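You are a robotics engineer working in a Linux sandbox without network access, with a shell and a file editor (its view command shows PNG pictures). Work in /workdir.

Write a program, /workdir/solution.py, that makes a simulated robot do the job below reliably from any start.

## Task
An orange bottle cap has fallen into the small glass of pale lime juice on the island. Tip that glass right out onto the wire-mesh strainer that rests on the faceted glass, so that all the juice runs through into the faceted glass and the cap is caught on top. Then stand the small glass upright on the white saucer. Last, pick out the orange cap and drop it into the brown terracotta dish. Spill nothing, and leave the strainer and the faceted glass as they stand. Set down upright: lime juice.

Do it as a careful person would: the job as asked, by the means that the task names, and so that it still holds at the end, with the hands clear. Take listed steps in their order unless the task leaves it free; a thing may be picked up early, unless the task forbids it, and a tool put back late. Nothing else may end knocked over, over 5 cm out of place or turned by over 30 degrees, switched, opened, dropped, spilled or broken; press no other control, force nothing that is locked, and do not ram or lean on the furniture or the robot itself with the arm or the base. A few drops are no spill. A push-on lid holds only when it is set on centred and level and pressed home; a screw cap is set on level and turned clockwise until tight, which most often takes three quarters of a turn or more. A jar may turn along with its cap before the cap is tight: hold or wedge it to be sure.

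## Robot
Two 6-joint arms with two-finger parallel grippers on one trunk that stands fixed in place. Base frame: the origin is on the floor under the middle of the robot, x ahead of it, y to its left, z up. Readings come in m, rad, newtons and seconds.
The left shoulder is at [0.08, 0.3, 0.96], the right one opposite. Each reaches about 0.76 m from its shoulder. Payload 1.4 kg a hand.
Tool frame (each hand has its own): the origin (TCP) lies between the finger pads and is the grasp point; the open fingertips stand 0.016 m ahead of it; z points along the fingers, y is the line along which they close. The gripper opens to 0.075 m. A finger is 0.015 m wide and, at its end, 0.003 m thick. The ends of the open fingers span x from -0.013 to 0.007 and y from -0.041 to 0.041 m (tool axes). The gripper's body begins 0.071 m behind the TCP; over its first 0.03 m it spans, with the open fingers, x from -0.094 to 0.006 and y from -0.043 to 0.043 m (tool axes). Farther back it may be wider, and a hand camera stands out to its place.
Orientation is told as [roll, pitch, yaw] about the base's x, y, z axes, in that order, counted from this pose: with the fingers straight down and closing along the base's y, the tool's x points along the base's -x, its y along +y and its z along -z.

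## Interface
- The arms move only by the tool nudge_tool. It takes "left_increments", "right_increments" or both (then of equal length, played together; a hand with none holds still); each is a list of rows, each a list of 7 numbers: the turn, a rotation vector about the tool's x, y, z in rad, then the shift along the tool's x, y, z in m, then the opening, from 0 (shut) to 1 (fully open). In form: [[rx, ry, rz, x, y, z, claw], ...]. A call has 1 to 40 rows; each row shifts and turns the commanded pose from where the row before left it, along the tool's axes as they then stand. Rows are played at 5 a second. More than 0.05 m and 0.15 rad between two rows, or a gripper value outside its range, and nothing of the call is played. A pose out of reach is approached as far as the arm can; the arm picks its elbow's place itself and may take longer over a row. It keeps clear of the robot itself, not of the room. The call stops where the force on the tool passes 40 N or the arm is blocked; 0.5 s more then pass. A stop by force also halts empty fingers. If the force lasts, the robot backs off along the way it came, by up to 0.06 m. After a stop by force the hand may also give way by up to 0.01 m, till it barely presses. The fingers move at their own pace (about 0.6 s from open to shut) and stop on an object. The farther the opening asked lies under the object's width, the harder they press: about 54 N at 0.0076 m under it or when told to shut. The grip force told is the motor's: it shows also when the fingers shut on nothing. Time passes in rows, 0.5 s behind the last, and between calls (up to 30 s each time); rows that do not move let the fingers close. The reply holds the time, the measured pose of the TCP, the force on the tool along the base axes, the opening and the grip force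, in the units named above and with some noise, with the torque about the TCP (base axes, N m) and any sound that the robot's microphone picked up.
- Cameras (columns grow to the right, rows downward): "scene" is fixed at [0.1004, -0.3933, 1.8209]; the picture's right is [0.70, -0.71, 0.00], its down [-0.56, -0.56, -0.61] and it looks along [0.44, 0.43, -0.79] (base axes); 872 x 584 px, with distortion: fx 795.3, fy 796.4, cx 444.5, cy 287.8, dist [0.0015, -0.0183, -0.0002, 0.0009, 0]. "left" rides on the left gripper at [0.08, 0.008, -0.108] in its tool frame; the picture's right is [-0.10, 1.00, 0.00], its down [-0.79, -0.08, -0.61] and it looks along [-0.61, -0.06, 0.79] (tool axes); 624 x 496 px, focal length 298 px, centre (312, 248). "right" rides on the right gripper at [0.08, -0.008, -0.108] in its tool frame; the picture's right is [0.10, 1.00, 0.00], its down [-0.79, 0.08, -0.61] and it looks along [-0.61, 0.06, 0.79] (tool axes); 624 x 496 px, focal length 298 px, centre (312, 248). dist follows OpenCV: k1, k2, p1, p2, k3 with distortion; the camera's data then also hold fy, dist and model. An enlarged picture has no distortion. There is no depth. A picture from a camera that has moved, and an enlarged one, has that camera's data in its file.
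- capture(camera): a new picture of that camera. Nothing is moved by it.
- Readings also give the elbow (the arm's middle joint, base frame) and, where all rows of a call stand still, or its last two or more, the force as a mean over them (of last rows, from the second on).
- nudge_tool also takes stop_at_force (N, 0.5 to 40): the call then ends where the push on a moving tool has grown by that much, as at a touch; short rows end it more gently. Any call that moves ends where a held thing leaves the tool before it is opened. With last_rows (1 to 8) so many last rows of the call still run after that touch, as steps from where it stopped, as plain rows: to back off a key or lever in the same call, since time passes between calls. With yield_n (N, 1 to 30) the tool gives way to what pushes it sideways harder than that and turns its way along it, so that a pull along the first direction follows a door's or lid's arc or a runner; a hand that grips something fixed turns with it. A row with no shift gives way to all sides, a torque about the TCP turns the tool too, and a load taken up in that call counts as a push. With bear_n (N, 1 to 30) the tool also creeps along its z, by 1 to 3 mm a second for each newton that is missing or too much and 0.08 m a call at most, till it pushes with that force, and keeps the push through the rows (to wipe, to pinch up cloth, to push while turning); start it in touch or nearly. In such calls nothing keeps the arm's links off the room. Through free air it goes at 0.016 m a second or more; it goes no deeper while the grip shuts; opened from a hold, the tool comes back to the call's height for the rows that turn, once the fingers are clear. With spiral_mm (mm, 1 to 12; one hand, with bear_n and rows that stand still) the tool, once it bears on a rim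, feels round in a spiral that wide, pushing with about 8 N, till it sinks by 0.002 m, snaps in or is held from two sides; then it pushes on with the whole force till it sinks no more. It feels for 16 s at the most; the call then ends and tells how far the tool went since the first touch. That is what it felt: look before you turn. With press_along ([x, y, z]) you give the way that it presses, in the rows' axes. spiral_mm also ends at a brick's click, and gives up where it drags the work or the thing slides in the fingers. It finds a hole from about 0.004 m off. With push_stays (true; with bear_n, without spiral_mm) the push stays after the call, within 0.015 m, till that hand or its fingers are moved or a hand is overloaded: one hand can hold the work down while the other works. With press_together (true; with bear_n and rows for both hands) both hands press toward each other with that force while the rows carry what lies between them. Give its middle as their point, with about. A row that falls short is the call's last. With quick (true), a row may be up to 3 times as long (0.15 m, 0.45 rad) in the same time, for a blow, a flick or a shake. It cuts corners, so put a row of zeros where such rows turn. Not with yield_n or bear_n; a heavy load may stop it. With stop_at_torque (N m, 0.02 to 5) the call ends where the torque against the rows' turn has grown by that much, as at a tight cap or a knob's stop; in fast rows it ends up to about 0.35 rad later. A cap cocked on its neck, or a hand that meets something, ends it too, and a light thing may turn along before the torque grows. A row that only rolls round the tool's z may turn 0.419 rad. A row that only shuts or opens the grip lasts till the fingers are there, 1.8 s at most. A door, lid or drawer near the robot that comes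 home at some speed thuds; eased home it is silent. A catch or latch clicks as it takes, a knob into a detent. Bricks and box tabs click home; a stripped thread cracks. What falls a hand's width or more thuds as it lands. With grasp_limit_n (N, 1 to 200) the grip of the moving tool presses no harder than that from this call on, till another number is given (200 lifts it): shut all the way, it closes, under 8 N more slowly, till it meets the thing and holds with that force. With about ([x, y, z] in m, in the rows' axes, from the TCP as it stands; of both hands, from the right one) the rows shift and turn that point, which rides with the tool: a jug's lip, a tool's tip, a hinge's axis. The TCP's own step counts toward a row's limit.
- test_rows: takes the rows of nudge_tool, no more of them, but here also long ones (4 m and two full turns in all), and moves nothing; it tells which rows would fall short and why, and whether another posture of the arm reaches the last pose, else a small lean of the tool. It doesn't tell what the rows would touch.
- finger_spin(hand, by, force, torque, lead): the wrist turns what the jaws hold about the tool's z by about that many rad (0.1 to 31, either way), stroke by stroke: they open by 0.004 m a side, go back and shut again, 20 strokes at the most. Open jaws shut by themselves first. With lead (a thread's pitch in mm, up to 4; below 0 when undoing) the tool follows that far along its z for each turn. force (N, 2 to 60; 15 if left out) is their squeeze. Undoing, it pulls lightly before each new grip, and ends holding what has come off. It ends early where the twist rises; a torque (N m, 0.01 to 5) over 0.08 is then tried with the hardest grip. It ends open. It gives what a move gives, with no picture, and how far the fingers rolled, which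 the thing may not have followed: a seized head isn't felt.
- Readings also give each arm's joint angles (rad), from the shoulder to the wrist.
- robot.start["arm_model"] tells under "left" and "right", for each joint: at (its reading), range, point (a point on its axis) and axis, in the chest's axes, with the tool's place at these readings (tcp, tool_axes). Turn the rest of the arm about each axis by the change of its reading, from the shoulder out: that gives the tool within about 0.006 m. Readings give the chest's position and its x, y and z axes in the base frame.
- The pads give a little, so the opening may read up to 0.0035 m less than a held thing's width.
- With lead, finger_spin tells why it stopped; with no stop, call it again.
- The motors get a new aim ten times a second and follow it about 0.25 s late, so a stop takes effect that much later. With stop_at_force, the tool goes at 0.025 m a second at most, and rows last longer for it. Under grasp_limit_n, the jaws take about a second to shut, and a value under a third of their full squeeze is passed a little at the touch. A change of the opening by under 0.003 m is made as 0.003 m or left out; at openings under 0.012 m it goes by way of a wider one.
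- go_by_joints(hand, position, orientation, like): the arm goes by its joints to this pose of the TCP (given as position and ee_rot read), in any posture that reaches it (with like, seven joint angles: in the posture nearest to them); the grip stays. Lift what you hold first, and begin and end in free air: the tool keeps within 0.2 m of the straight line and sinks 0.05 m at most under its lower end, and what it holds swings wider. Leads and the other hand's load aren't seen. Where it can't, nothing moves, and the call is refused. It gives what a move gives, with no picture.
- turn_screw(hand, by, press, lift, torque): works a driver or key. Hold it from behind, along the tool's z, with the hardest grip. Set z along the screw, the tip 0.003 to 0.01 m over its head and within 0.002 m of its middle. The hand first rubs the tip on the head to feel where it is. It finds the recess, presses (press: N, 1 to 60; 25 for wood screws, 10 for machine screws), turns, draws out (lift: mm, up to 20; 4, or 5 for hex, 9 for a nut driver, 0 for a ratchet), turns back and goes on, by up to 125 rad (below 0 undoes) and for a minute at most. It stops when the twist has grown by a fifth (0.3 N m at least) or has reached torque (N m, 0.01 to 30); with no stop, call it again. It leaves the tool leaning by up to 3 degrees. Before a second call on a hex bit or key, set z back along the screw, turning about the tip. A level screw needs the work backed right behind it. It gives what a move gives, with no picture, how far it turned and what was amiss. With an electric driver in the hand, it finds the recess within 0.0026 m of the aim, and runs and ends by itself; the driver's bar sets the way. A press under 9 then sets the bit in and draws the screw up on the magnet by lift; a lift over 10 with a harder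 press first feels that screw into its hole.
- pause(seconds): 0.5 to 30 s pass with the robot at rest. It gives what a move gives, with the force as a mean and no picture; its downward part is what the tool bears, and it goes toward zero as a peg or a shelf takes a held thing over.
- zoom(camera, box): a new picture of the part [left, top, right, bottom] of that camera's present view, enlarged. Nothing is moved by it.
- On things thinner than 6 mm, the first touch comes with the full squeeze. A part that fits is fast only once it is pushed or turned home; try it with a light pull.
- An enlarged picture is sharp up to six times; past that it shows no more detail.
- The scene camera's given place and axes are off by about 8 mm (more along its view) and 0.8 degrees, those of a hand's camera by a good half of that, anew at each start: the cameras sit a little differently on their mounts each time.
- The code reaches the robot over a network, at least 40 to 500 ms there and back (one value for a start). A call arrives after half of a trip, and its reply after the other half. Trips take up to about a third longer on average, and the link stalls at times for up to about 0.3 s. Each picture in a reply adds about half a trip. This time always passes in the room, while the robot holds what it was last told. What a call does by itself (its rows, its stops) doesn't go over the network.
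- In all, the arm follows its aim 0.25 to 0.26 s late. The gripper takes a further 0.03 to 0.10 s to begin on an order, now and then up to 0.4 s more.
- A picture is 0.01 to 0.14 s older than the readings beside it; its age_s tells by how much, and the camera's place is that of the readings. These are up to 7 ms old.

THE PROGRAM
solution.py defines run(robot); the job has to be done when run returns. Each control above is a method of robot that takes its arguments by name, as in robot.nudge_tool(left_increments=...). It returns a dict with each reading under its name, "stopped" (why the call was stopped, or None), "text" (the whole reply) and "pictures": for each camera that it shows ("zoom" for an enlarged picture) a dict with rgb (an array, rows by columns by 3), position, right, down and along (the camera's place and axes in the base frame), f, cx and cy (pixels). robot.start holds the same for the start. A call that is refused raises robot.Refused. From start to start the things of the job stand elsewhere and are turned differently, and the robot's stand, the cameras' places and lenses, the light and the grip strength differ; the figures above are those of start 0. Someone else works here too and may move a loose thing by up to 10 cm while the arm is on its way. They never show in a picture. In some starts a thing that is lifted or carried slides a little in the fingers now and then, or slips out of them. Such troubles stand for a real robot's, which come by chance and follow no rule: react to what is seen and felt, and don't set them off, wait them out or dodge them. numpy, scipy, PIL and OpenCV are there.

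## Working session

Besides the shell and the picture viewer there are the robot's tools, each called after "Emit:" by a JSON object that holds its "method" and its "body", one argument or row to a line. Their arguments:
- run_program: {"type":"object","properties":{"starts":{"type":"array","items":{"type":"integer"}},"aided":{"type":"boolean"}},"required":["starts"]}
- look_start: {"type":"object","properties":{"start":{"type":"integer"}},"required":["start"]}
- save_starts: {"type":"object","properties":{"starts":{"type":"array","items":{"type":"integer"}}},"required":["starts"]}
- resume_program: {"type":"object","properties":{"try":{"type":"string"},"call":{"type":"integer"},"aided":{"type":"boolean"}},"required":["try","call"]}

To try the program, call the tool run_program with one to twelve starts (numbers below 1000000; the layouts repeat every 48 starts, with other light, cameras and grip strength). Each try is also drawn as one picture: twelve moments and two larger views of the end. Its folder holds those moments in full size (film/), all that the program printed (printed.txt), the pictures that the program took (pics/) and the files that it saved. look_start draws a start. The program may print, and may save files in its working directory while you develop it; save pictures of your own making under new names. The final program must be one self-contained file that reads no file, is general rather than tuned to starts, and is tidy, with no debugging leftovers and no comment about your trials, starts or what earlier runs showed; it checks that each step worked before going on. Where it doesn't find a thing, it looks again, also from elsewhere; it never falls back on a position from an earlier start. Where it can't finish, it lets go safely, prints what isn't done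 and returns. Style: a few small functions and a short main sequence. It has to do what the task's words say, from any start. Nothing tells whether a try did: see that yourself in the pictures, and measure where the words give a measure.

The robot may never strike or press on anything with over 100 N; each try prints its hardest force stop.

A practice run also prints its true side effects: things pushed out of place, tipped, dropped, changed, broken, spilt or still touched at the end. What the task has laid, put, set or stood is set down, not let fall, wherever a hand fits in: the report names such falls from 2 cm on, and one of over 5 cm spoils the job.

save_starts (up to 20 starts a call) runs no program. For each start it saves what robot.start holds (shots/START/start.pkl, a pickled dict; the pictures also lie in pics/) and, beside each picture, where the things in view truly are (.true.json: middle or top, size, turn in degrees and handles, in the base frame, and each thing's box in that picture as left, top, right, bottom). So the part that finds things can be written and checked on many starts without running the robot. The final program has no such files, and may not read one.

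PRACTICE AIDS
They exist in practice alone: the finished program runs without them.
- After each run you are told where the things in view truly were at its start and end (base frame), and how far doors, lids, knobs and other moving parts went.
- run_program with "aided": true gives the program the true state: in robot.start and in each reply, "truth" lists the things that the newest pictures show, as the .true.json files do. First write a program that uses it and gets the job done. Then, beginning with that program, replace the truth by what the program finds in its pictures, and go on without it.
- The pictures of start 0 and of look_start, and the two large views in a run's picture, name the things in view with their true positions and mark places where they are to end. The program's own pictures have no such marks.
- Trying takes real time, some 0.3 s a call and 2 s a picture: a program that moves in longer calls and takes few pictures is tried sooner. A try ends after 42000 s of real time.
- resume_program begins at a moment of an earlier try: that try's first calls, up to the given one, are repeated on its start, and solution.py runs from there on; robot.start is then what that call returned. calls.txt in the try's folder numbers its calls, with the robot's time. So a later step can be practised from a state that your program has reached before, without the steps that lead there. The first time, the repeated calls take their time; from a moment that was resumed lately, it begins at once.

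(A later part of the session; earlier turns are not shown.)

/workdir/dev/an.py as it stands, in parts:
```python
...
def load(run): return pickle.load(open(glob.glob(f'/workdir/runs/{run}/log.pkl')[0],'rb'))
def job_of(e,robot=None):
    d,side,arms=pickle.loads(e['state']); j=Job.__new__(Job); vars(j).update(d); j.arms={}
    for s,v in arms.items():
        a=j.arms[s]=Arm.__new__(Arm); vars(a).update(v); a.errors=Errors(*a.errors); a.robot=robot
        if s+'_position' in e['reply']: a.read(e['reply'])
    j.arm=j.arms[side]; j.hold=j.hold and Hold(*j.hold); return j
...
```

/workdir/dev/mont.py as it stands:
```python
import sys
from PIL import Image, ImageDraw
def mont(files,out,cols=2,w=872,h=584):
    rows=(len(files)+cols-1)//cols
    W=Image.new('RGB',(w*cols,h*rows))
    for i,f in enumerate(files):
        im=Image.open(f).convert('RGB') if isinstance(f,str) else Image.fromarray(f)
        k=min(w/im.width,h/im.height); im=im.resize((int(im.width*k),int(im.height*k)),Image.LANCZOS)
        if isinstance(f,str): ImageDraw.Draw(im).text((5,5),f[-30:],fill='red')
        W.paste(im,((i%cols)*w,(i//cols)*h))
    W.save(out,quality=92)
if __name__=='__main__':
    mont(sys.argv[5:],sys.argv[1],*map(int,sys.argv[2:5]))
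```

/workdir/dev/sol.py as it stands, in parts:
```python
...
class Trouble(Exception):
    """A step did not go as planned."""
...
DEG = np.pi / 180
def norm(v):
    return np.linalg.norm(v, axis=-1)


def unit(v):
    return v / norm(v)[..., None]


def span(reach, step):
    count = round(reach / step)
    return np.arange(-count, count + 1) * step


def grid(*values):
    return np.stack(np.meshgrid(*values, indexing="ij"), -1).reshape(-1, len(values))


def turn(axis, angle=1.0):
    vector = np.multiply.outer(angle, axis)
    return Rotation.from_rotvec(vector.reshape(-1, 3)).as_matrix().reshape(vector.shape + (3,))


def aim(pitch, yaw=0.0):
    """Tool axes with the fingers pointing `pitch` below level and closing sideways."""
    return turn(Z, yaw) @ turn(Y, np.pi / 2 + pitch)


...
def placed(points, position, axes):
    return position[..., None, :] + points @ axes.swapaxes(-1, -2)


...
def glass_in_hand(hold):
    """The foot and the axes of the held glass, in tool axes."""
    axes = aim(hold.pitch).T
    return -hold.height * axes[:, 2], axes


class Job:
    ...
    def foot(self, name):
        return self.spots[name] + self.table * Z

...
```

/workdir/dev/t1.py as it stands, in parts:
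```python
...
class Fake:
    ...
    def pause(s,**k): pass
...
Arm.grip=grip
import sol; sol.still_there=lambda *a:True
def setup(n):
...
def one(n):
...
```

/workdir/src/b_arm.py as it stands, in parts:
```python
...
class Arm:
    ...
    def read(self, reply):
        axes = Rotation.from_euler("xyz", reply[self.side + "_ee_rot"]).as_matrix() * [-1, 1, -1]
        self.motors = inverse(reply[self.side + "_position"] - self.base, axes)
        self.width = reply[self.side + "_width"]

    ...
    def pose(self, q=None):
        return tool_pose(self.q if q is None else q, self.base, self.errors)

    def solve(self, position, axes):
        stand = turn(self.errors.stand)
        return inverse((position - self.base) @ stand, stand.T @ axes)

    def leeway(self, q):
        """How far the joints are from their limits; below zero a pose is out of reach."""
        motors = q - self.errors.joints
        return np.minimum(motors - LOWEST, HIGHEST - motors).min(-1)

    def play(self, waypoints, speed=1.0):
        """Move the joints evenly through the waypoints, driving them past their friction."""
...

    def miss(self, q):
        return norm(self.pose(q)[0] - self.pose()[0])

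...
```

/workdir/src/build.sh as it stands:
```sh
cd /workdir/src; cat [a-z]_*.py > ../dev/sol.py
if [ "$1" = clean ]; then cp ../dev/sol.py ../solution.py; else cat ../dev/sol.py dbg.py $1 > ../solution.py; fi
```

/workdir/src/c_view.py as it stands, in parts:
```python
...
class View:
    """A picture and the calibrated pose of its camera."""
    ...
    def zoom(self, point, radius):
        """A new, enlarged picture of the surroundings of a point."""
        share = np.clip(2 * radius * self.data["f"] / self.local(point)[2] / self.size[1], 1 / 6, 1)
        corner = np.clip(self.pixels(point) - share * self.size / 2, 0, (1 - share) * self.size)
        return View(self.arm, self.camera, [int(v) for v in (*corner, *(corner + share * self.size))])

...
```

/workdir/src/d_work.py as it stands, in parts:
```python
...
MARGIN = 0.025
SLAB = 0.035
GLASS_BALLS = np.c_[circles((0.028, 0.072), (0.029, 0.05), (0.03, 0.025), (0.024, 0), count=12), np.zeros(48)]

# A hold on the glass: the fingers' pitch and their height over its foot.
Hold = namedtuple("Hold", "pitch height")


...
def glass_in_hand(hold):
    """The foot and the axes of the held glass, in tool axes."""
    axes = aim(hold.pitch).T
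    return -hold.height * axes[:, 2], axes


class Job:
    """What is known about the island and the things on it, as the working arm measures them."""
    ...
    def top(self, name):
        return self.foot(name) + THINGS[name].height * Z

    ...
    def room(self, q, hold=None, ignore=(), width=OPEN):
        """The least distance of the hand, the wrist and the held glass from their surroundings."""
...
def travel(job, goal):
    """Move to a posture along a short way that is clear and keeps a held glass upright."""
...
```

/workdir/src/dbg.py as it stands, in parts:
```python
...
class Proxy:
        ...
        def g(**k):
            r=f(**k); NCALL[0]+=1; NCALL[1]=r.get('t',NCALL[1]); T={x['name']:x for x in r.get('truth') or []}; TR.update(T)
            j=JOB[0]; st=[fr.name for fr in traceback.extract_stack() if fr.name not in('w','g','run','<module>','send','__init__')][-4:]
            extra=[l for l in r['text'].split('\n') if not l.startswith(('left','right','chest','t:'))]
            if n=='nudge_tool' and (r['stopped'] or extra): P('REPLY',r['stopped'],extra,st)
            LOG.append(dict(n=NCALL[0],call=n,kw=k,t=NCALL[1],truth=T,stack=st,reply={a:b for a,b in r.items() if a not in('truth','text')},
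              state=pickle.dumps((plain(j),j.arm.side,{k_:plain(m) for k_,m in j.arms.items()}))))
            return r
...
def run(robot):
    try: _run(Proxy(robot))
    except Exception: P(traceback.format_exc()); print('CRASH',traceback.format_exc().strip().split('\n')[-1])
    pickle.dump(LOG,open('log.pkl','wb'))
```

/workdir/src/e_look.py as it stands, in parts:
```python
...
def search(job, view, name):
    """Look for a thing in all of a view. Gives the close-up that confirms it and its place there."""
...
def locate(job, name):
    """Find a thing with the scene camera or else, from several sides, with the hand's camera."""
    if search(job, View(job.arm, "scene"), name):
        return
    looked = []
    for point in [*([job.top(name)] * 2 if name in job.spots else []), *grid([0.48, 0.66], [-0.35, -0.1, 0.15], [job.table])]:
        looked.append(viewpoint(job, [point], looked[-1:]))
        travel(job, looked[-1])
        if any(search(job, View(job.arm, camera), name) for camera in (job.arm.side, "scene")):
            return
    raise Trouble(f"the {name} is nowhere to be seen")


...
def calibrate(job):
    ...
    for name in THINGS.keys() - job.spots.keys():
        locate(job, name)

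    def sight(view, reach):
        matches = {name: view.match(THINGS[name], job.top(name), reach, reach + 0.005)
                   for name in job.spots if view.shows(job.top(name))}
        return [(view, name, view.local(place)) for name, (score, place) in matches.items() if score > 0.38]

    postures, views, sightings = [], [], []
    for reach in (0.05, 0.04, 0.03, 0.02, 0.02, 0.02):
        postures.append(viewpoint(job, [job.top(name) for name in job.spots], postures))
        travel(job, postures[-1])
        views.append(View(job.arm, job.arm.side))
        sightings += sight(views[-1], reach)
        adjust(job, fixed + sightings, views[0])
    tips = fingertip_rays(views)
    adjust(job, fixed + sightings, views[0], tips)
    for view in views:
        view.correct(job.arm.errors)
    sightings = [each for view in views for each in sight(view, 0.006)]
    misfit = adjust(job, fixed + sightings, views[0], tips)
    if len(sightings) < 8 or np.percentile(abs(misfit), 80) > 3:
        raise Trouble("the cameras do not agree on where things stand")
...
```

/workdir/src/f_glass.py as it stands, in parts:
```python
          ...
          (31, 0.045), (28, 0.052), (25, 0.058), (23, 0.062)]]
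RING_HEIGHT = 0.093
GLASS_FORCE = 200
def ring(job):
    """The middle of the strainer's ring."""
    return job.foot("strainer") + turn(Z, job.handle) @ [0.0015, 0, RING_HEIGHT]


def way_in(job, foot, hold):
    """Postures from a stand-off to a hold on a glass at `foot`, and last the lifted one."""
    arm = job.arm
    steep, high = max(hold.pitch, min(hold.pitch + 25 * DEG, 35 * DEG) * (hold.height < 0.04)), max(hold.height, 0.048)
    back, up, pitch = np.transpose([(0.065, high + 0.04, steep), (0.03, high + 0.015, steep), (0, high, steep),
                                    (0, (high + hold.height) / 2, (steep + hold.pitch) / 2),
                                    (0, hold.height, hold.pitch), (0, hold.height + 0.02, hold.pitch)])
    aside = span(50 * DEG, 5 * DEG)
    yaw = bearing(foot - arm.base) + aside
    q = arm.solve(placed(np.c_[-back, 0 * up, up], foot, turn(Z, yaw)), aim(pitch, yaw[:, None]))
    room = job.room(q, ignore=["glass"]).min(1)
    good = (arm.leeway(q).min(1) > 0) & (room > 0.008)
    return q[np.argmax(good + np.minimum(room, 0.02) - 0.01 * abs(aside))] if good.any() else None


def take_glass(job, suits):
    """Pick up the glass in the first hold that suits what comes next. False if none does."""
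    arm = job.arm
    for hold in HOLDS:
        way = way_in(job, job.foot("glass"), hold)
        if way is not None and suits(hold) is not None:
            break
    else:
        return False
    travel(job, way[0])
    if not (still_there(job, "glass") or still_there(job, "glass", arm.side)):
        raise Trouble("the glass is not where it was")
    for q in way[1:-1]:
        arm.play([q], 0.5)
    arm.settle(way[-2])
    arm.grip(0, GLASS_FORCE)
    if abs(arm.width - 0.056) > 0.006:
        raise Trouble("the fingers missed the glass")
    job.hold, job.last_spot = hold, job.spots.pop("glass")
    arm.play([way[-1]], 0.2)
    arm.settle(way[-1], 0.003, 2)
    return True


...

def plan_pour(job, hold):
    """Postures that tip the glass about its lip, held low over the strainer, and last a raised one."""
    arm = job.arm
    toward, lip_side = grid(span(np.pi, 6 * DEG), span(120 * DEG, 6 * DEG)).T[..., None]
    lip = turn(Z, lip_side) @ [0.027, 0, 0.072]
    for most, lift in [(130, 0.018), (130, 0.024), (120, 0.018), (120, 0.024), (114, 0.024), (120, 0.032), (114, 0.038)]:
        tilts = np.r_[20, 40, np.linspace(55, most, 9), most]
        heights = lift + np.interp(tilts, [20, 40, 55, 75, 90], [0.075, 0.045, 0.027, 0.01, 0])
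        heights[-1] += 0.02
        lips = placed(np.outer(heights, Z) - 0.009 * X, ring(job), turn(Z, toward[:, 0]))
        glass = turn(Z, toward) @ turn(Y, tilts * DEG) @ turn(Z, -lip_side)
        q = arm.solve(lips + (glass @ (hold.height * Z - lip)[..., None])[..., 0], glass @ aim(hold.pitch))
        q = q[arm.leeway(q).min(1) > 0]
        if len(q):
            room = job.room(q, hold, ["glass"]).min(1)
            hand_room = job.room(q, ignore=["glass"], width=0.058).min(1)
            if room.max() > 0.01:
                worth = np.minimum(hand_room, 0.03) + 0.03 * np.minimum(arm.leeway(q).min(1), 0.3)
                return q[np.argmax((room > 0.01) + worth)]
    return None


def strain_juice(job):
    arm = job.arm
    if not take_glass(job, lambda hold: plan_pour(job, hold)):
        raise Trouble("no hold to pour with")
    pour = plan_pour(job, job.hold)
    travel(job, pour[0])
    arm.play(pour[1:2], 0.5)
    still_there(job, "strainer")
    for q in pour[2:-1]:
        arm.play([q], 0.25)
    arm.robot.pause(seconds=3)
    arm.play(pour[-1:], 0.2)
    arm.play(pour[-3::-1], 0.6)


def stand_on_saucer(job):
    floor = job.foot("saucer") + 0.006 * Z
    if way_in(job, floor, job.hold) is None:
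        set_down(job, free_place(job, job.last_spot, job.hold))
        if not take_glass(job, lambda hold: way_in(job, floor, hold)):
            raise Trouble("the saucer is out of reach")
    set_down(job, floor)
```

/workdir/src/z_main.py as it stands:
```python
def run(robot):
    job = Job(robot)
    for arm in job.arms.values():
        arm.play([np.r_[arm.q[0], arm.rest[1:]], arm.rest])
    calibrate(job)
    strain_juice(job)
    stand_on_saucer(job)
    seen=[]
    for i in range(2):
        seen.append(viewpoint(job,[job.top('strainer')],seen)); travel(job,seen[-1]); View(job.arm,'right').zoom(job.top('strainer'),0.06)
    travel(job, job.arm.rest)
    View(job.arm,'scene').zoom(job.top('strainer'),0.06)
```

```bash
cd /workdir/src; cat > ed.py <<'E'
def sub(f,a,b,n=1):
    s=open('/workdir/src/'+f).read(); assert s.count(a)>=1,(f,a); assert n==0 or s.count(a)==n,(f,a,s.count(a)); open('/workdir/src/'+f,'w').write(s.replace(a,b))
def fn(f,name,new):
    import re
    s=open('/workdir/src/'+f).read(); m=re.search(r'^( *)def %s\(.*?\n(?=\n+(?:\1|)[^ \n]|\n*\Z)'%name,s,re.S|re.M); assert m,(f,name)
    open('/workdir/src/'+f,'w').write(s[:m.start()]+new.strip('\n')+'\n'+s[m.end():])
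E
python - <<'E'
from ed import *
fn('d_work.py','viewpoint','''
def viewpoint(job, points, like):
    """A posture of the given kind from which the hand's camera looks down on the points."""
    arm, points = job.arm, np.array(points)[:, None]
    q = np.random.default_rng(0).normal(like, [0.6, 0.12, 0.12, 0.25, 0.25, 0.25], (6000, 6))
    q[:, [4, 5]] *= -np.sign(arm.base[1])
    position, axes = arm.pose(q)
    lens = position + axes @ [0.08, 0, -0.108]
    sight = points - lens
    right, down, along = np.einsum("knj,nji->ikn", sight, axes @ turn(Y, -37.6 * DEG) @ turn(Z, 90 * DEG))
    framed = (abs(right) + 0.06 < 0.95 * along) & (0.06 - down < 0.8 * along) & (down + 0.03 < -0.1 * along)
    worth = (framed * np.clip(-unit(sight)[..., 2] - 0.2, 0, 0.45) / np.maximum(norm(sight), 0.3)).sum(0)
    safe = ((np.minimum(position, lens)[:, 2] > job.table + 0.16) & (lens[:, 0] > 0.22) & (arm.leeway(q) > 0.03)
            & ((norm((position - points)[..., :2]).min(0) < 0.15) | (norm((position - arm.base)[:, :2]) < 0.5)))
    return next(q[i] for i in np.argsort(-(worth + 1) * safe) if job.room(q[i]) > 1.5 * MARGIN)
''')
sub('d_work.py','SLAB = 0.035\n','''SLAB = 0.035
# Kinds of posture to look from: near and far, with the wrist straight, bent and rolled.
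LOOKOUTS = [(0, -0.2, 1.3, 1.1, 0, -1.5), (0, -0.3, 1.6, 1.2, 0, 0), (0, 0.1, 1.4, 0.6, -0.5, 1.5),
            (0, 0.6, 0.7, 1.0, 0, 0), (0, 0.8, 0.7, 0.5, 0.6, -1.7), (0, 0.3, 1.7, -0.2, 0.5, -1.7)]
''')
sub('d_work.py','return -hold.height * axes[:, 2], axes','return axes @ [AHEAD, 0, -hold.height], axes')
sub('d_work.py','Hold = namedtuple("Hold", "pitch height")','Hold = namedtuple("Hold", "pitch height")\nAHEAD = 0.004  # the held glass\'s middle lies this far ahead of the TCP')
sub('e_look.py','''    looked = []
    for point in [*([job.top(name)] * 2 if name in job.spots else []), *grid([0.48, 0.66], [-0.35, -0.1, 0.15], [job.table])]:
        looked.append(viewpoint(job, [point], looked[-1:]))
        travel(job, looked[-1])
''','''    last_seen = [job.top(name)] * 2 if name in job.spots else []
    for count, point in enumerate([*last_seen, *grid([0.48, 0.66], [-0.35, -0.1, 0.15], [job.table])]):
        travel(job, viewpoint(job, [point], LOOKOUTS[count % 3]))
''')
sub('e_look.py','''    postures, views, sightings = [], [], []
    for reach in (0.05, 0.04, 0.03, 0.02, 0.02, 0.02):
        postures.append(viewpoint(job, [job.top(name) for name in job.spots], postures))
        travel(job, postures[-1])
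        views.append(View(job.arm, job.arm.side))
        sightings += sight(views[-1], reach)
''','''    views, sightings = [], []
    for like in LOOKOUTS:
        travel(job, viewpoint(job, [job.top(name) for name in ("strainer", *job.spots)], like))
        views.append(View(job.arm, job.arm.side))
        sightings += sight(views[-1], 0.05 if len(sightings) < 6 else 0.02)
''')
sub('b_arm.py','''    def miss(self, q):''','''    def follow(self, waypoints, speed):
        """Go on from the first waypoint, making up half of the lag at each of the others."""
        for last, q in zip(waypoints, waypoints[1:]):
            self.play([q + (self.q - last) / 2], speed)

    def miss(self, q):''')
sub('f_glass.py','np.c_[-back, 0 * up, up]','np.c_[-back - AHEAD, 0 * up, up]')
sub('f_glass.py','''    for q in way[1:-1]:
        arm.play([q], 0.5)
''','''    arm.follow(way[:-1], 0.5)
''')
sub('f_glass.py','hold.height + 0.02, hold.pitch','hold.height + 0.025, hold.pitch')
fn('f_glass.py','plan_pour','''
def plan_pour(job, hold):
    """Postures that tip the glass about its lip, held low over the strainer, and last a raised one."""
    arm = job.arm
    toward, lip_side = grid(span(np.pi, 6 * DEG), span(120 * DEG, 6 * DEG)).T[..., None]
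    lip_to_tcp = [-AHEAD, 0, hold.height] - turn(Z, lip_side) @ [0.027, 0, 0.072]
    for most, lift, nearer in POURS:
        tilts = np.r_[20, 40, 55, 68, 80, 92, np.linspace(100, most, 4), most]
        heights = lift + np.interp(tilts, [20, 40, 55, 75, 90, 110], [0.08, 0.05, 0.03, 0.012, 0.003, 0])
        heights[-1] += 0.025
        backs = np.interp(tilts, [55, 100], [0.01, 0.017 + 0.15 * lift])
        middle = ring(job) - nearer * unit(ring(job) - arm.base)
        lips = placed(np.c_[-backs, 0 * backs, heights], middle, turn(Z, toward[:, 0]))
        glass = turn(Z, toward) @ turn(Y, tilts * DEG) @ turn(Z, -lip_side)
        q = arm.solve(lips + (glass @ lip_to_tcp[..., None])[..., 0], glass @ aim(hold.pitch))
        q = q[arm.leeway(q).min(1) > 0]
        if len(q):
            hand_room = job.room(q, ignore=["glass"], width=0.058).min(1)
            good = (hand_room > 0.009) & (job.room(q, hold, ["glass"]).min(1) > 0.005)
            if good.any():
                return q[np.argmax(good + np.minimum(hand_room, 0.03) + 0.03 * np.minimum(arm.leeway(q).min(1), 0.3))]
    return None
''')
sub('f_glass.py','RING_HEIGHT =','''# Ways to pour, best first: the last tilt in degrees, the lip's height over the ring, and how far
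# it stays short of the ring's middle.
POURS = [(130, 0.01, 0), (120, 0.01, 0), (120, 0.01, 0.005), (120, 0.016, 0.005), (114, 0.016, 0.005),
         (120, 0.023, 0.006), (114, 0.023, 0.008), (114, 0.032, 0.008)]
RING_HEIGHT =''')
fn('f_glass.py','strain_juice','''
def strain_juice(job):
    arm = job.arm
    if not take_glass(job, lambda hold: plan_pour(job, hold)):
        raise Trouble("no hold to pour with")
    pour = plan_pour(job, job.hold)
    travel(job, pour[0])
    View(arm,"right"); View(arm,"scene").zoom(job.top("strainer")+0.04*Z,0.13)
    arm.follow(pour[:3], 0.5)
    View(arm,"right"); View(arm,"scene").zoom(job.top("strainer")+0.04*Z,0.13)
    arm.follow(pour[2:6], 0.25)
    View(arm,"right"); View(arm,"scene").zoom(job.top("strainer")+0.04*Z,0.13)
    arm.follow(pour[5:-1], 0.15)
    arm.robot.pause(seconds=3)
    arm.play(pour[-1:], 0.2)
    arm.play(pour[1::-1], 0.6)
''')
sub('f_glass.py','''        if not take_glass(job, lambda hold: way_in(job, floor, hold)):''','''        locate(job, "glass")
        if not take_glass(job, lambda hold: way_in(job, floor, hold)):''')
sub('z_main.py','''    job = Job(robot)
''','''    job = Job(robot)
    global GLASS_FORCE
    GLASS_FORCE=[12,25,200][int(robot.start['pictures']['scene']['position'][2]*1e4)%3]; print('force',GLASS_FORCE)
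''')
E
sh build.sh; cd ../dev; sed -i 's/^import sol; sol.still_there=lambda \*a:True/import sol,unittest.mock as M; sol.still_there=lambda *a:True; sol.View=M.MagicMock(); sol.locate=lambda *a:0/; s/^    for i in range(16): print.*/    print(*[r for r in R if "hold 10 tilt 130 z 148 [10, 31]" not in r],sep="\\n")/' t1.py; OMP_NUM_THREADS=1 python t1.py | awk '{printf "%s | ", $0}' | sed 's/hold//g; s/tilt//g; s/ [0-9]s//g; s/\[10, 31\]//g'
```

```text
 0  10  130 z 151  |  1  10  130 z 150  |  2  10  120 z 147  |  3  10  130 z 151  |  4  10  130 z 151  |  5  10  130 z 151  |  6  10  130 z 151  |  7  10  130 z 150  |  8  10  130 z 150  |  9  10  130 z 151  | 10  10  130 z 151 [10, 28] | 11  10  130 z 151  | 12  10  120 z 147  | 13  10  130 z 151  | 14  10  130 z 151  | 15  31  114 z 162 [31] | 16  10  130 z 151  | 17  10  130 z 151  | 18  10  130 z 151  | 19  10  120 z 148  | 20  10  130 z 151  | 21  10  130 z 151  | 22  10  130 z 151  | 23  10  130 z 151  | 24  10  120 z 159  | 25  10  130 z 151  | 26  5  114 z 165 [5, 31] | 27  10  130 z 151  | 28  10  120 z 159  | 29  10  130 z 150  | 30  10  130 z 151  | 31  10  130 z 151  | 32  10  130 z 151  | 33  10  130 z 151  | 34  10  130 z 151  | 35  10  130 z 151  | 36  10  130 z 151  | 37  10  130 z 150  | 38  10  120 z 153  | 39  10  120 z 147  | 40  10  120 z 147  | 41  10  130 z 150  | 42  10  130 z 150  | 43  10  120 z 159  | 44  10  130 z 151  | 45  10  130 z 151  | 46  10  130 z 151 Trouble('the saucer is out of reach') | 47  10  130 z 151  | 
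```

Emit:
{"method": "run_program", "body": {
  "starts": [2,26,24,9,23,0,44,10],
  "aided": true
}}

```text
start 2: the program ran to its end; ended at 168 s after 87 calls; force stops 0; side effects: none; picture: runs/011_start2/film.png
truly, at the start (base frame, m): lime juice glass middle [0.527, -0.22, 0.953], turned -89.0 degrees; faceted glass middle [0.657, -0.013, 0.962], turned -64.0 degrees; salt saucer top [0.694, -0.176, 0.924], turned -88.0 degrees; terracotta dish middle [0.514, 0.2, 0.937], turned 175.0 degrees; saucer middle [0.694, -0.176, 0.927], turned -88.0 degrees; right middle island unit door middle [0.494, -0.165, 0.51], turned to 0.0 degrees (shut 0.0, open 108.0)
truly, at the end (base frame, m): lime juice glass middle [0.695, -0.176, 0.96], turned -88.0 degrees; faceted glass middle [0.657, -0.013, 0.962], turned -64.0 degrees; salt saucer top [0.694, -0.176, 0.924], turned -88.0 degrees; bottle cap middle [0.656, -0.012, 0.995], turned -151.0 degrees; terracotta dish middle [0.514, 0.2, 0.937], turned 175.0 degrees; saucer middle [0.694, -0.176, 0.927], turned -88.0 degrees; tea strainer middle [0.684, 0.027, 1.009], turned -123.0 degrees; shaker cap middle [0.933, -0.178, 1.003], turned -89.0 degrees; shaker strainer top middle [0.933, -0.177, 0.955], turned -89.0 degrees; martini glass middle [0.942, -0.352, 1.0], turned 71.0 degrees
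truly, parts that move: right middle island unit door turns from 0 (shut) to 108 (open) degrees: 0 at the start, 0 to 0 on the way, 0 at the end; right island unit drawer slides from 0 (shut) to 475 (open) mm: 0 at the start, 0 to 0 on the way, 0 at the end
force 25
CRASH ValueError: shape mismatch: objects cannot be broadcast to a single shape.  Mismatch is between arg 0 with shape (6000, 6) and arg 1 with shape (0,).

start 26: the program ran to its end; ended at 179 s after 97 calls; force stops 0; side effects: none; picture: runs/011_start26/film.png
truly, at the start (base frame, m): lime juice glass middle [0.566, -0.125, 0.949], turned -90.0 degrees; faceted glass middle [0.651, 0.14, 0.958], turned -63.0 degrees; salt saucer top [0.725, -0.262, 0.919], turned 72.0 degrees; terracotta dish middle [0.565, 0.341, 0.933], turned -84.0 degrees; tea strainer middle [0.677, 0.181, 1.004], turned -123.0 degrees; saucer middle [0.725, -0.262, 0.923], turned 72.0 degrees; right island unit drawer middle [0.731, -0.507, 0.776], slid to 0.0 (shut 0.0, open 0.475); left middle island unit door middle [0.538, 0.219, 0.505], turned to 0.0 degrees (shut 0.0, open 108.0)
truly, at the end (base frame, m): lime juice glass middle [0.725, -0.259, 0.955], turned -96.0 degrees; faceted glass middle [0.651, 0.14, 0.958], turned -63.0 degrees; salt saucer top [0.725, -0.262, 0.919], turned 72.0 degrees; bottle cap middle [0.611, 0.186, 0.925], turned 155.0 degrees; terracotta dish middle [0.565, 0.341, 0.933], turned -84.0 degrees; saucer middle [0.725, -0.262, 0.923], turned 72.0 degrees; martini glass middle [0.978, -0.27, 0.996], turned 70.0 degrees; lime half middle [0.904, -0.483, 0.943], turned -90.0 degrees; right island unit drawer middle [0.731, -0.507, 0.776], slid to 0.0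 (shut 0.0, open 0.475); shaker cap middle [0.974, -0.096, 0.999], turned -90.0 degrees; shaker strainer top middle [0.974, -0.096, 0.95], turned -90.0 degrees; lime half middle [0.888, -0.54, 0.943], turned -10.0 degrees; lime half middle [0.958, -0.543, 0.943], turned -50.0 degrees; cutting board middle [1.03, -0.45, 0.921], turned -89.0 degrees; tea strainer middle [0.677, 0.181, 1.004], turned -123.0 degrees; martini glass middle [1.093, -0.267, 0.996], turned -110.0 degrees
truly, parts that move: right island unit drawer slides from 0 (shut) to 475 (open) mm: 0 at the start, 0 to 0 on the way, 0 at the end; left middle island unit door turns from 0 (shut) to 108 (open) degrees: 0 at the start, 0 to 0 on the way, 0 at the end; right middle island unit door turns from 0 (shut) to 108 (open) degrees: 0 at the start, 0 to 0 on the way, 0 at the end
force 12
CRASH ValueError: shape mismatch: objects cannot be broadcast to a single shape.  Mismatch is between arg 0 with shape (6000, 6) and arg 1 with shape (0,).

start 24: the program ran to its end; ended at 174 s after 89 calls; force stops 0; side effects: none; picture: runs/011_start24/film.png
truly, at the start (base frame, m): lime juice glass middle [0.544, -0.176, 0.954], turned -89.0 degrees; faceted glass middle [0.664, 0.045, 0.963], turned 104.0 degrees; salt saucer top [0.692, -0.155, 0.924], turned 165.0 degrees; bottle cap middle [0.544, -0.176, 0.936], turned -89.0 degrees; terracotta dish middle [0.544, 0.293, 0.938], turned 169.0 degrees; saucer middle [0.692, -0.155, 0.928], turned 165.0 degrees; left middle island unit door middle [0.51, 0.168, 0.511], turned to 0.0 degrees (shut 0.0, open 108.0)
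truly, at the end (base frame, m): lime juice glass middle [0.693, -0.154, 0.96], turned -91.0 degrees; faceted glass middle [0.664, 0.045, 0.963], turned 104.0 degrees; salt saucer top [0.692, -0.155, 0.924], turned 165.0 degrees; bottle cap middle [0.667, 0.038, 0.996], turned 36.0 degrees; terracotta dish middle [0.544, 0.293, 0.938], turned 169.0 degrees; saucer middle [0.692, -0.155, 0.928], turned 165.0 degrees; tea strainer middle [0.629, 0.012, 1.01], turned 44.0 degrees; shaker cap middle [0.951, -0.14, 1.004], turned -89.0 degrees; shaker strainer top middle [0.951, -0.139, 0.955], turned -89.0 degrees; martini glass middle [0.958, -0.314, 1.001], turned 71.0 degrees
truly, parts that move: left middle island unit door turns from 0 (shut) to 108 (open) degrees: 0 at the start, 0 to 0 on the way, 0 at the end; right middle island unit door turns from 0 (shut) to 108 (open) degrees: 0 at the start, 0 to 0 on the way, 0 at the end
force 200
CRASH ValueError: shape mismatch: objects cannot be broadcast to a single shape.  Mismatch is between arg 0 with shape (6000, 6) and arg 1 with shape (0,).

start 9: the program ran to its end; ended at 159 s after 84 calls; force stops 0; side effects: none; picture: runs/011_start9/film.png
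truly, at the start (base frame, m): lime juice glass middle [0.532, -0.257, 0.957], turned -90.0 degrees; faceted glass middle [0.564, -0.164, 0.966], turned -82.0 degrees; salt saucer top [0.702, -0.33, 0.927], turned 92.0 degrees; bottle cap middle [0.532, -0.257, 0.938], turned -90.0 degrees; terracotta dish middle [0.633, 0.253, 0.94], turned 30.0 degrees; tea strainer middle [0.603, -0.134, 1.012], turned -143.0 degrees; saucer middle [0.702, -0.33, 0.931], turned 92.0 degrees; right middle island unit door middle [0.5, -0.201, 0.513], turned to 0.0 degrees (shut 0.0, open 108.0)
truly, at the end (base frame, m): lime juice glass middle [0.702, -0.331, 0.963], turned -108.0 degrees; faceted glass middle [0.564, -0.164, 0.966], turned -82.0 degrees; salt saucer top [0.702, -0.33, 0.927], turned 92.0 degrees; bottle cap middle [0.571, -0.157, 0.998], turned -140.0 degrees; terracotta dish middle [0.633, 0.253, 0.94], turned 30.0 degrees; saucer middle [0.702, -0.33, 0.931], turned 92.0 degrees; tea strainer middle [0.604, -0.135, 1.012], turned -142.0 degrees; martini glass middle [0.945, -0.396, 1.003], turned 70.0 degrees; shaker cap middle [0.939, -0.222, 1.006], turned -90.0 degrees; shaker strainer top middle [0.939, -0.222, 0.958], turned -90.0 degrees; lime half middle [0.874, -0.61, 0.951], turned -90.0 degrees; lime half middle [0.859, -0.667, 0.951], turned -10.0 degrees; martini glass middle [1.06, -0.391, 1.003], turned -110.0 degrees; cutting board middle [0.999, -0.575, 0.929], turned -88.0 degrees
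truly, parts that move: right middle island unit door turns from 0 (shut) to 108 (open) degrees: 0 at the start, 0 to 0 on the way, 0 at the end
force 25
CRASH ValueError: shape mismatch: objects cannot be broadcast to a single shape.  Mismatch is between arg 0 with shape (6000, 6) and arg 1 with shape (0,).

start 23: the program ran to its end; ended at 167 s after 89 calls; force stops 0; side effects: none; picture: runs/011_start23/film.png
truly, at the start (base frame, m): lime juice glass middle [0.415, -0.145, 0.949], turned -91.0 degrees; faceted glass middle [0.393, 0.166, 0.958], turned -4.0 degrees; salt saucer top [0.598, -0.099, 0.919], turned -18.0 degrees; bottle cap middle [0.415, -0.145, 0.931], turned -91.0 degrees; terracotta dish middle [0.514, 0.162, 0.933], turned 92.0 degrees; tea strainer middle [0.372, 0.209, 1.004], turned -64.0 degrees; right island unit drawer middle [0.574, -0.529, 0.776], slid to 0.0 (shut 0.0, open 0.475)
truly, at the end (base frame, m): lime juice glass middle [0.597, -0.099, 0.955], turned -84.0 degrees; faceted glass middle [0.393, 0.166, 0.958], turned -4.0 degrees; salt saucer top [0.598, -0.099, 0.919], turned -18.0 degrees; bottle cap middle [0.397, 0.173, 0.99], turned -103.0 degrees; terracotta dish middle [0.514, 0.162, 0.933], turned 92.0 degrees; saucer middle [0.598, -0.099, 0.923], turned -18.0 degrees; shaker cap middle [0.823, -0.122, 0.999], turned -91.0 degrees; shaker strainer top middle [0.823, -0.121, 0.95], turned -91.0 degrees; martini glass middle [0.824, -0.296, 0.996], turned 69.0 degrees; tea strainer middle [0.377, 0.208, 1.004], turned -68.0 degrees; martini glass middle [0.94, -0.294, 0.996], turned -111.0 degrees; lime half middle [0.747, -0.508, 0.943], turned -91.0 degrees
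truly, parts that move: right island unit drawer slides from 0 (shut) to 475 (open) mm: 0 at the start, 0 to 0 on the way, 0 at the end; right middle island unit door turns from 0 (shut) to 108 (open) degrees: 0 at the start, 0 to 0 on the way, 0 at the end
force 25
CRASH ValueError: shape mismatch: objects cannot be broadcast to a single shape.  Mismatch is between arg 0 with shape (6000, 6) and arg 1 with shape (0,).

start 0: the program ran to its end; ended at 170 s after 89 calls; force stops 0; side effects: none; picture: runs/011_start0/film.png
truly, at the start (base frame, m): lime juice glass middle [0.51, -0.292, 0.959], turned -95.0 degrees; faceted glass middle [0.495, -0.098, 0.968], turned 80.0 degrees; salt saucer top [0.676, -0.229, 0.929], turned -148.0 degrees; bottle cap middle [0.51, -0.292, 0.941], turned -95.0 degrees; terracotta dish middle [0.557, 0.186, 0.943], turned 131.0 degrees; tea strainer middle [0.45, -0.114, 1.014], turned 20.0 degrees; saucer middle [0.676, -0.229, 0.933], turned -148.0 degrees; top left island unit drawer middle [0.748, 0.47, 0.786], slid to 0.0 (shut 0.0, open 0.475); right middle island unit door middle [0.485, -0.233, 0.515], turned to 0.0 degrees (shut 0.0, open 108.0)
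truly, at the end (base frame, m): lime juice glass middle [0.675, -0.23, 0.965], turned -90.0 degrees; faceted glass middle [0.495, -0.098, 0.968], turned 80.0 degrees; salt saucer top [0.676, -0.229, 0.929], turned -148.0 degrees; bottle cap middle [0.497, -0.096, 1.0], turned -122.0 degrees; terracotta dish middle [0.557, 0.186, 0.943], turned 131.0 degrees; saucer middle [0.676, -0.229, 0.933], turned -148.0 degrees; tea strainer middle [0.45, -0.114, 1.014], turned 19.0 degrees; shaker cap middle [0.919, -0.297, 1.009], turned -95.0 degrees; shaker strainer top middle [0.919, -0.296, 0.96], turned -95.0 degrees; martini glass middle [0.908, -0.471, 1.006], turned 65.0 degrees
truly, parts that move: top left island unit drawer slides from 0 (shut) to 475 (open) mm: 0 at the start, 0 to 0 on the way, 0 at the end; right middle island unit door turns from 0 (shut) to 108 (open) degrees: 0 at the start, 0 to 0 on the way, 0 at the end
force 200
CRASH ValueError: shape mismatch: objects cannot be broadcast to a single shape.  Mismatch is between arg 0 with shape (6000, 6) and arg 1 with shape (0,).

start 44: the program ran to its end; ended at 178 s after 85 calls; force stops 0; side effects: none; picture: runs/011_start44/film.png
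truly, at the start (base frame, m): lime juice glass middle [0.44, -0.337, 0.953], turned -128.0 degrees; faceted glass middle [0.588, -0.159, 0.962], turned -164.0 degrees; salt saucer top [0.493, -0.538, 0.923], turned -100.0 degrees; bottle cap middle [0.439, -0.337, 0.935], turned -128.0 degrees; terracotta dish middle [0.749, 0.053, 0.937], turned 40.0 degrees; saucer middle [0.493, -0.538, 0.927], turned -100.0 degrees; right island unit drawer middle [0.336, -0.739, 0.78], slid to 0.0 (shut 0.0, open 0.475); lime half middle [0.487, -0.826, 0.948], turned -128.0 degrees
truly, at the end (base frame, m): lime juice glass middle [0.494, -0.539, 0.959], turned -135.0 degrees; faceted glass middle [0.588, -0.159, 0.962], turned -164.0 degrees; salt saucer top [0.493, -0.538, 0.923], turned -100.0 degrees; bottle cap middle [0.594, -0.155, 0.995], turned 12.0 degrees; terracotta dish middle [0.749, 0.053, 0.937], turned 40.0 degrees; saucer middle [0.493, -0.538, 0.927], turned -100.0 degrees; martini glass middle [0.676, -0.703, 1.0], turned 32.0 degrees; lime half middle [0.487, -0.826, 0.948], turned -128.0 degrees; shaker cap middle [0.78, -0.563, 1.003], turned -128.0 degrees; shaker strainer top middle [0.78, -0.563, 0.954], turned -128.0 degrees; lime half middle [0.44, -0.862, 0.948], turned -48.0 degrees; tea strainer middle [0.628, -0.182, 1.009], turned 144.0 degrees; lime half middle [0.493, -0.907, 0.948], turned -88.0 degrees; cutting board middle [0.608, -0.877, 0.925], turned -127.0 degrees; martini glass middle [0.77, -0.771, 1.0], turned -148.0 degrees
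truly, parts that move: right island unit drawer slides from 0 (shut) to 475 (open) mm: 0 at the start, 0 to 0 on the way, 0 at the end; right middle island unit door turns from 0 (shut) to 108 (open) degrees: 0 at the start, 0 to 0 on the way, 0 at the end
force 12
CRASH ValueError: shape mismatch: objects cannot be broadcast to a single shape.  Mismatch is between arg 0 with shape (6000, 6) and arg 1 with shape (0,).

start 10: the program ran to its end; ended at 162 s after 88 calls; force stops 0; side effects: none; picture: runs/011_start10/film.png
truly, at the start (base frame, m): lime juice glass middle [0.573, -0.271, 0.95], turned -88.0 degrees; faceted glass middle [0.529, -0.035, 0.959], turned -119.0 degrees; salt saucer top [0.745, -0.223, 0.92], turned 134.0 degrees; terracotta dish middle [0.642, 0.201, 0.934], turned 178.0 degrees; tea strainer middle [0.577, -0.035, 1.006], turned -179.0 degrees; saucer middle [0.745, -0.223, 0.924], turned 134.0 degrees; top left island unit drawer middle [0.71, 0.515, 0.777], slid to 0.0 (shut 0.0, open 0.475); right middle island unit door middle [0.54, -0.216, 0.507], turned to 0.0 degrees (shut 0.0, open 108.0)
truly, at the end (base frame, m): lime juice glass middle [0.744, -0.226, 0.956], turned -85.0 degrees; faceted glass middle [0.529, -0.035, 0.959], turned -119.0 degrees; salt saucer top [0.745, -0.223, 0.92], turned 134.0 degrees; bottle cap middle [0.534, -0.031, 0.992], turned -174.0 degrees; terracotta dish middle [0.642, 0.201, 0.934], turned 178.0 degrees; saucer middle [0.745, -0.223, 0.924], turned 134.0 degrees; tea strainer middle [0.578, -0.035, 1.006], turned -179.0 degrees; shaker cap middle [0.979, -0.222, 1.0], turned -88.0 degrees; shaker strainer top middle [0.979, -0.221, 0.952], turned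 -88.0 degrees; martini glass middle [0.991, -0.396, 0.997], turned 72.0 degrees
truly, parts that move: top left island unit drawer slides from 0 (shut) to 475 (open) mm: 0 at the start, 0 to 0 on the way, 0 at the end; right middle island unit door turns from 0 (shut) to 108 (open) degrees: 0 at the start, 0 to 0 on the way, 0 at the end
force 200
CRASH ValueError: shape mismatch: objects cannot be broadcast to a single shape.  Mismatch is between arg 0 with shape (6000, 6) and arg 1 with shape (0,).
```

```bash
cd /workdir/runs; for d in 011_*; do echo $d; grep -E "TROUBLE|REPLY|False" $d/dbg.txt | cut -c1-150; grep adjust $d/dbg.txt | tail -1 | sed 's/np.float64//g'; grep -o "'edge.*" $d/dbg.txt| sed 's/np.float64//g'; done
```

```text
011_start0
[25 58s] adjust [] (18, (1.7), (0.55)) 0.1s
'edge', (0.093), -6, 'hdl', -160) 8.6s
011_start10
[23 51s] adjust [] (19, (2.4), (0.68)) 0.1s
'edge', (0.092), 2, 'hdl', 0) 8.3s
011_start2
[22 51s] adjust [] (22, (1.9), (0.44)) 0.1s
'edge', (0.09), 1, 'hdl', 56) 8.5s
011_start23
[23 52s] adjust [] (17, (2.7), (0.84)) 0.1s
'edge', (0.093), -1, 'hdl', 117) 8.8s
011_start24
[22 52s] adjust [] (22, (1.8), (0.65)) 0.1s
'edge', (0.089), 1, 'hdl', -136) 8.5s
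011_start26
[4 10s] search ['strainer'] False 1.9s
[9 10s] search ['strainer'] False 1.6s
[64 118s] REPLY None ['heard: thud'] ['_run_code', 'strain_juice', 'follow', 'play']
[31 65s] adjust [] (17, (2.3), (0.68)) 0.1s
'edge', (0.089), 0, 'hdl', 57) 11.8s
011_start44
[21 53s] adjust [] (19, (2.3), (0.69)) 0.1s
'edge', (0.091), -38, 'hdl', -44) 8.3s
011_start9
[20 49s] adjust [] (18, (1.7), (0.52)) 0.1s
'edge', (0.09), 0, 'hdl', 37) 8.5s
```

```bash
cd /workdir/dev; cat > an4.py <<'E'
from an import *
def slips(run):
    L=load(run); TR={}; o=[]; last=None
    for i,e in enumerate(L):
        TR.update(e['truth']); j=job_of(e); T=e['truth']
        if e['call']!='nudge_tool' or not j.hold or 'lime juice glass' not in T or j.arm.width>0.07: continue
        if i+1<len(L): j.arm.slack=job_of(L[i+1]).arm.slack
        F=np.array(TR['faceted glass']['centre'])-0.045*Z; p,R=j.arm.pose(); g=T['lime juice glass']
        f,A=glass_in_hand(j.hold); c=p+R@(f+0.036*A[:,2])-j.foot('strainer'); d=(g['centre']-F-c)*1e3; dt=g['tilt']-round(np.arccos(R[2]@A[:,2])/DEG)
        if last is None or norm(d-last)>2.5: o.append('t%d:%d,%d,%d,%d°w%.1f'%(g['tilt'],*d.round(),dt,j.arm.width*1e3)); last=d
    c=TR['bottle cap']; print(run[4:],' '.join(o),'| cap',((c['centre']-F)*1e3).round(),c['tilt'])
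if __name__=='__main__':
    for r in sorted(glob.glob('../runs/'+sys.argv[1]+'*')): slips(r[8:])
E
python an4.py 011; python an.py 011_start26 50 66; head -14 ../runs/011_start26/dbg.txt | cut -c1-60
```

```text
start0 t3:0,0,-1,0°w58.0 t19:-3,2,0,0°w58.0 t80:-2,0,3,0°w58.0 t120:-1,-3,2,0°w58.0 t21:-3,3,0,0°w58.0 t18:-2,0,0,0°w58.0 t1:0,0,-1,1°w58.0 t0:-2,0,2,0°w57.8 | cap [ 2.  2. 77.] 90
start10 t3:2,-1,0,0°w58.6 t21:0,-1,-3,1°w58.6 t69:0,-1,0,1°w58.6 t22:1,-1,-2,1°w58.4 t1:2,-2,1,1°w58.4 t3:0,-1,-1,1°w57.2 t1:-1,-2,1,0°w57.2 | cap [ 5.  4. 78.] 90
start2 t2:0,0,0,-1°w58.2 t40:0,-1,3,0°w58.2 t80:1,-3,2,0°w58.2 t1:1,-1,0,0°w58.2 t0:-1,-1,1,0°w57.6 | cap [-1.  1. 78.] 90
start23 t3:1,-1,-1,0°w58.1 t19:4,1,-4,0°w58.1 t100:2,2,-3,0°w58.1 t130:6,2,-4,0°w58.1 t17:2,1,-3,0°w58.1 t1:1,-1,-1,0°w58.1 t1:-1,0,2,0°w57.6 t1:0,-3,4,0°w57.4 | cap [ 4.  7. 77.] 90
start24 t3:1,-2,-1,0°w57.3 t25:-2,2,0,0°w57.3 t40:-1,-1,1,0°w57.3 t0:1,-2,-1,-1°w57.3 t1:0,-1,1,0°w57.0 | cap [ 3. -7. 78.] 91
start26 t3:-3,1,-1,0°w58.7 t21:-5,-3,2,1°w58.7 t20:-6,-1,0,0°w58.7 t2:-3,1,-1,1°w58.7 t1:-5,0,1,0°w57.8 | cap [-40.  46.  12.] 180
start44 t2:-2,-1,0,0°w57.8 t28:-5,-1,3,1°w57.8 t21:-2,-2,4,1°w57.8 t120:0,-1,-1,0°w57.8 t130:1,-1,-3,0°w57.8 t17:2,8,2,-4°w57.8 t11:8,-4,0,-5°w57.8 t5:8,-4,3,4°w57.8 t2:-2,-1,0,0°w58.6 | cap [ 6.  4. 78.] 90
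start9 t3:1,0,-1,0°w58.7 t21:-2,1,0,0°w57.8 t1:3,0,2,-1°w57.8 | cap [ 7.  7. 77.] 90
51 99s follow/play w58.7 G [ 11 -56 180] tilt 40 err [-5 -2  1] 0 cap [ 14 -62 164] 37
52 100s follow/play w58.7 G [ 11 -56 168] tilt 55 err [-6 -1  2] 0 cap [ 16 -67 153] 55
56 104s follow/play w58.7 G [ 12 -55 158] tilt 69 err [-5  0  1] 1 cap [ 16 -65 145] 81
57 107s follow/play w58.7 G [ 12 -56 163] tilt 80 err [-6 -1  1] 0 cap [ 18 -68 153] 93
58 110s follow/play w58.7 G [ 13 -54 157] tilt 92 err [-5 -1  1] 0 cap [ 18 -65 149] 105
62 114s follow/play w58.7 G [ 12 -52 162] tilt 100 err [-5  0  0] 0 cap [ 17 -64 156] 113
63 116s follow/play w58.7 G [ 10 -50 162] tilt 105 err [-5  0  1] 0 cap [ 15 -63 157] 118
64 118s follow/play w58.7 G [  8 -46 165] tilt 110 err [-5  0  1] 1 cap [-40  46  12] 179
65 120s follow/play w58.7 G [  7 -44 167] tilt 114 err [-5 -1  0] 0 cap [-40  46  12] 180
66 123s _run_c/strain w58.7 G [  7 -44 167] tilt 114 err [-5 -1  0] 0 cap [-40  46  12] 180
[4 10s] search ['strainer'] False 1.9s
[5 10s] search ['glass'] True 1.6s
[6 10s] search ['saucer'] True 1.3s
[7 10s] search ['dish'] True 1.2s
[9 10s] search ['strainer'] False 1.6s
[14 27s] search ['strainer'] True 1.4s
[14 27s] locate ['strainer'] None 3.1s
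[18 35s] adjust [] (6, np.float64(1.1), np.float64(0.34)) 0.
[21 42s] adjust [] (10, np.float64(1.5), np.float64(0.49)) 0
[24 49s] adjust [] (12, np.float64(1.9), np.float64(0.57)) 0
[26 54s] adjust [] (15, np.float64(2.0), np.float64(0.68)) 0
[28 60s] adjust [] (16, np.float64(2.5), np.float64(0.7)) 0.
[31 65s] adjust [] (17, np.float64(2.7), np.float64(0.72)) 0
[31 65s] adjust [] (17, np.float64(2.7), np.float64(0.71)) 0
```

```bash
cd /workdir/dev; cat > v10.py <<'E'
from an import *
from mont import mont
pic=lambda e:list(e['reply']['pictures'].values())[0]['rgb']
ims=[]
for s in (26,9,23):
    L=load('011_start%d'%s)
    if s==26: first=[pic(L[2]),pic(L[3])]
    ims+=[pic(e) for e in L if 'strain_juice' in e['stack'][-2:] and (e['call']=='zoom' or e['kw'].get('camera')=='right')]
mont(ims+first,'m0.jpg',4,480,350)
E
python v10.py
```

```text
(no output)
```

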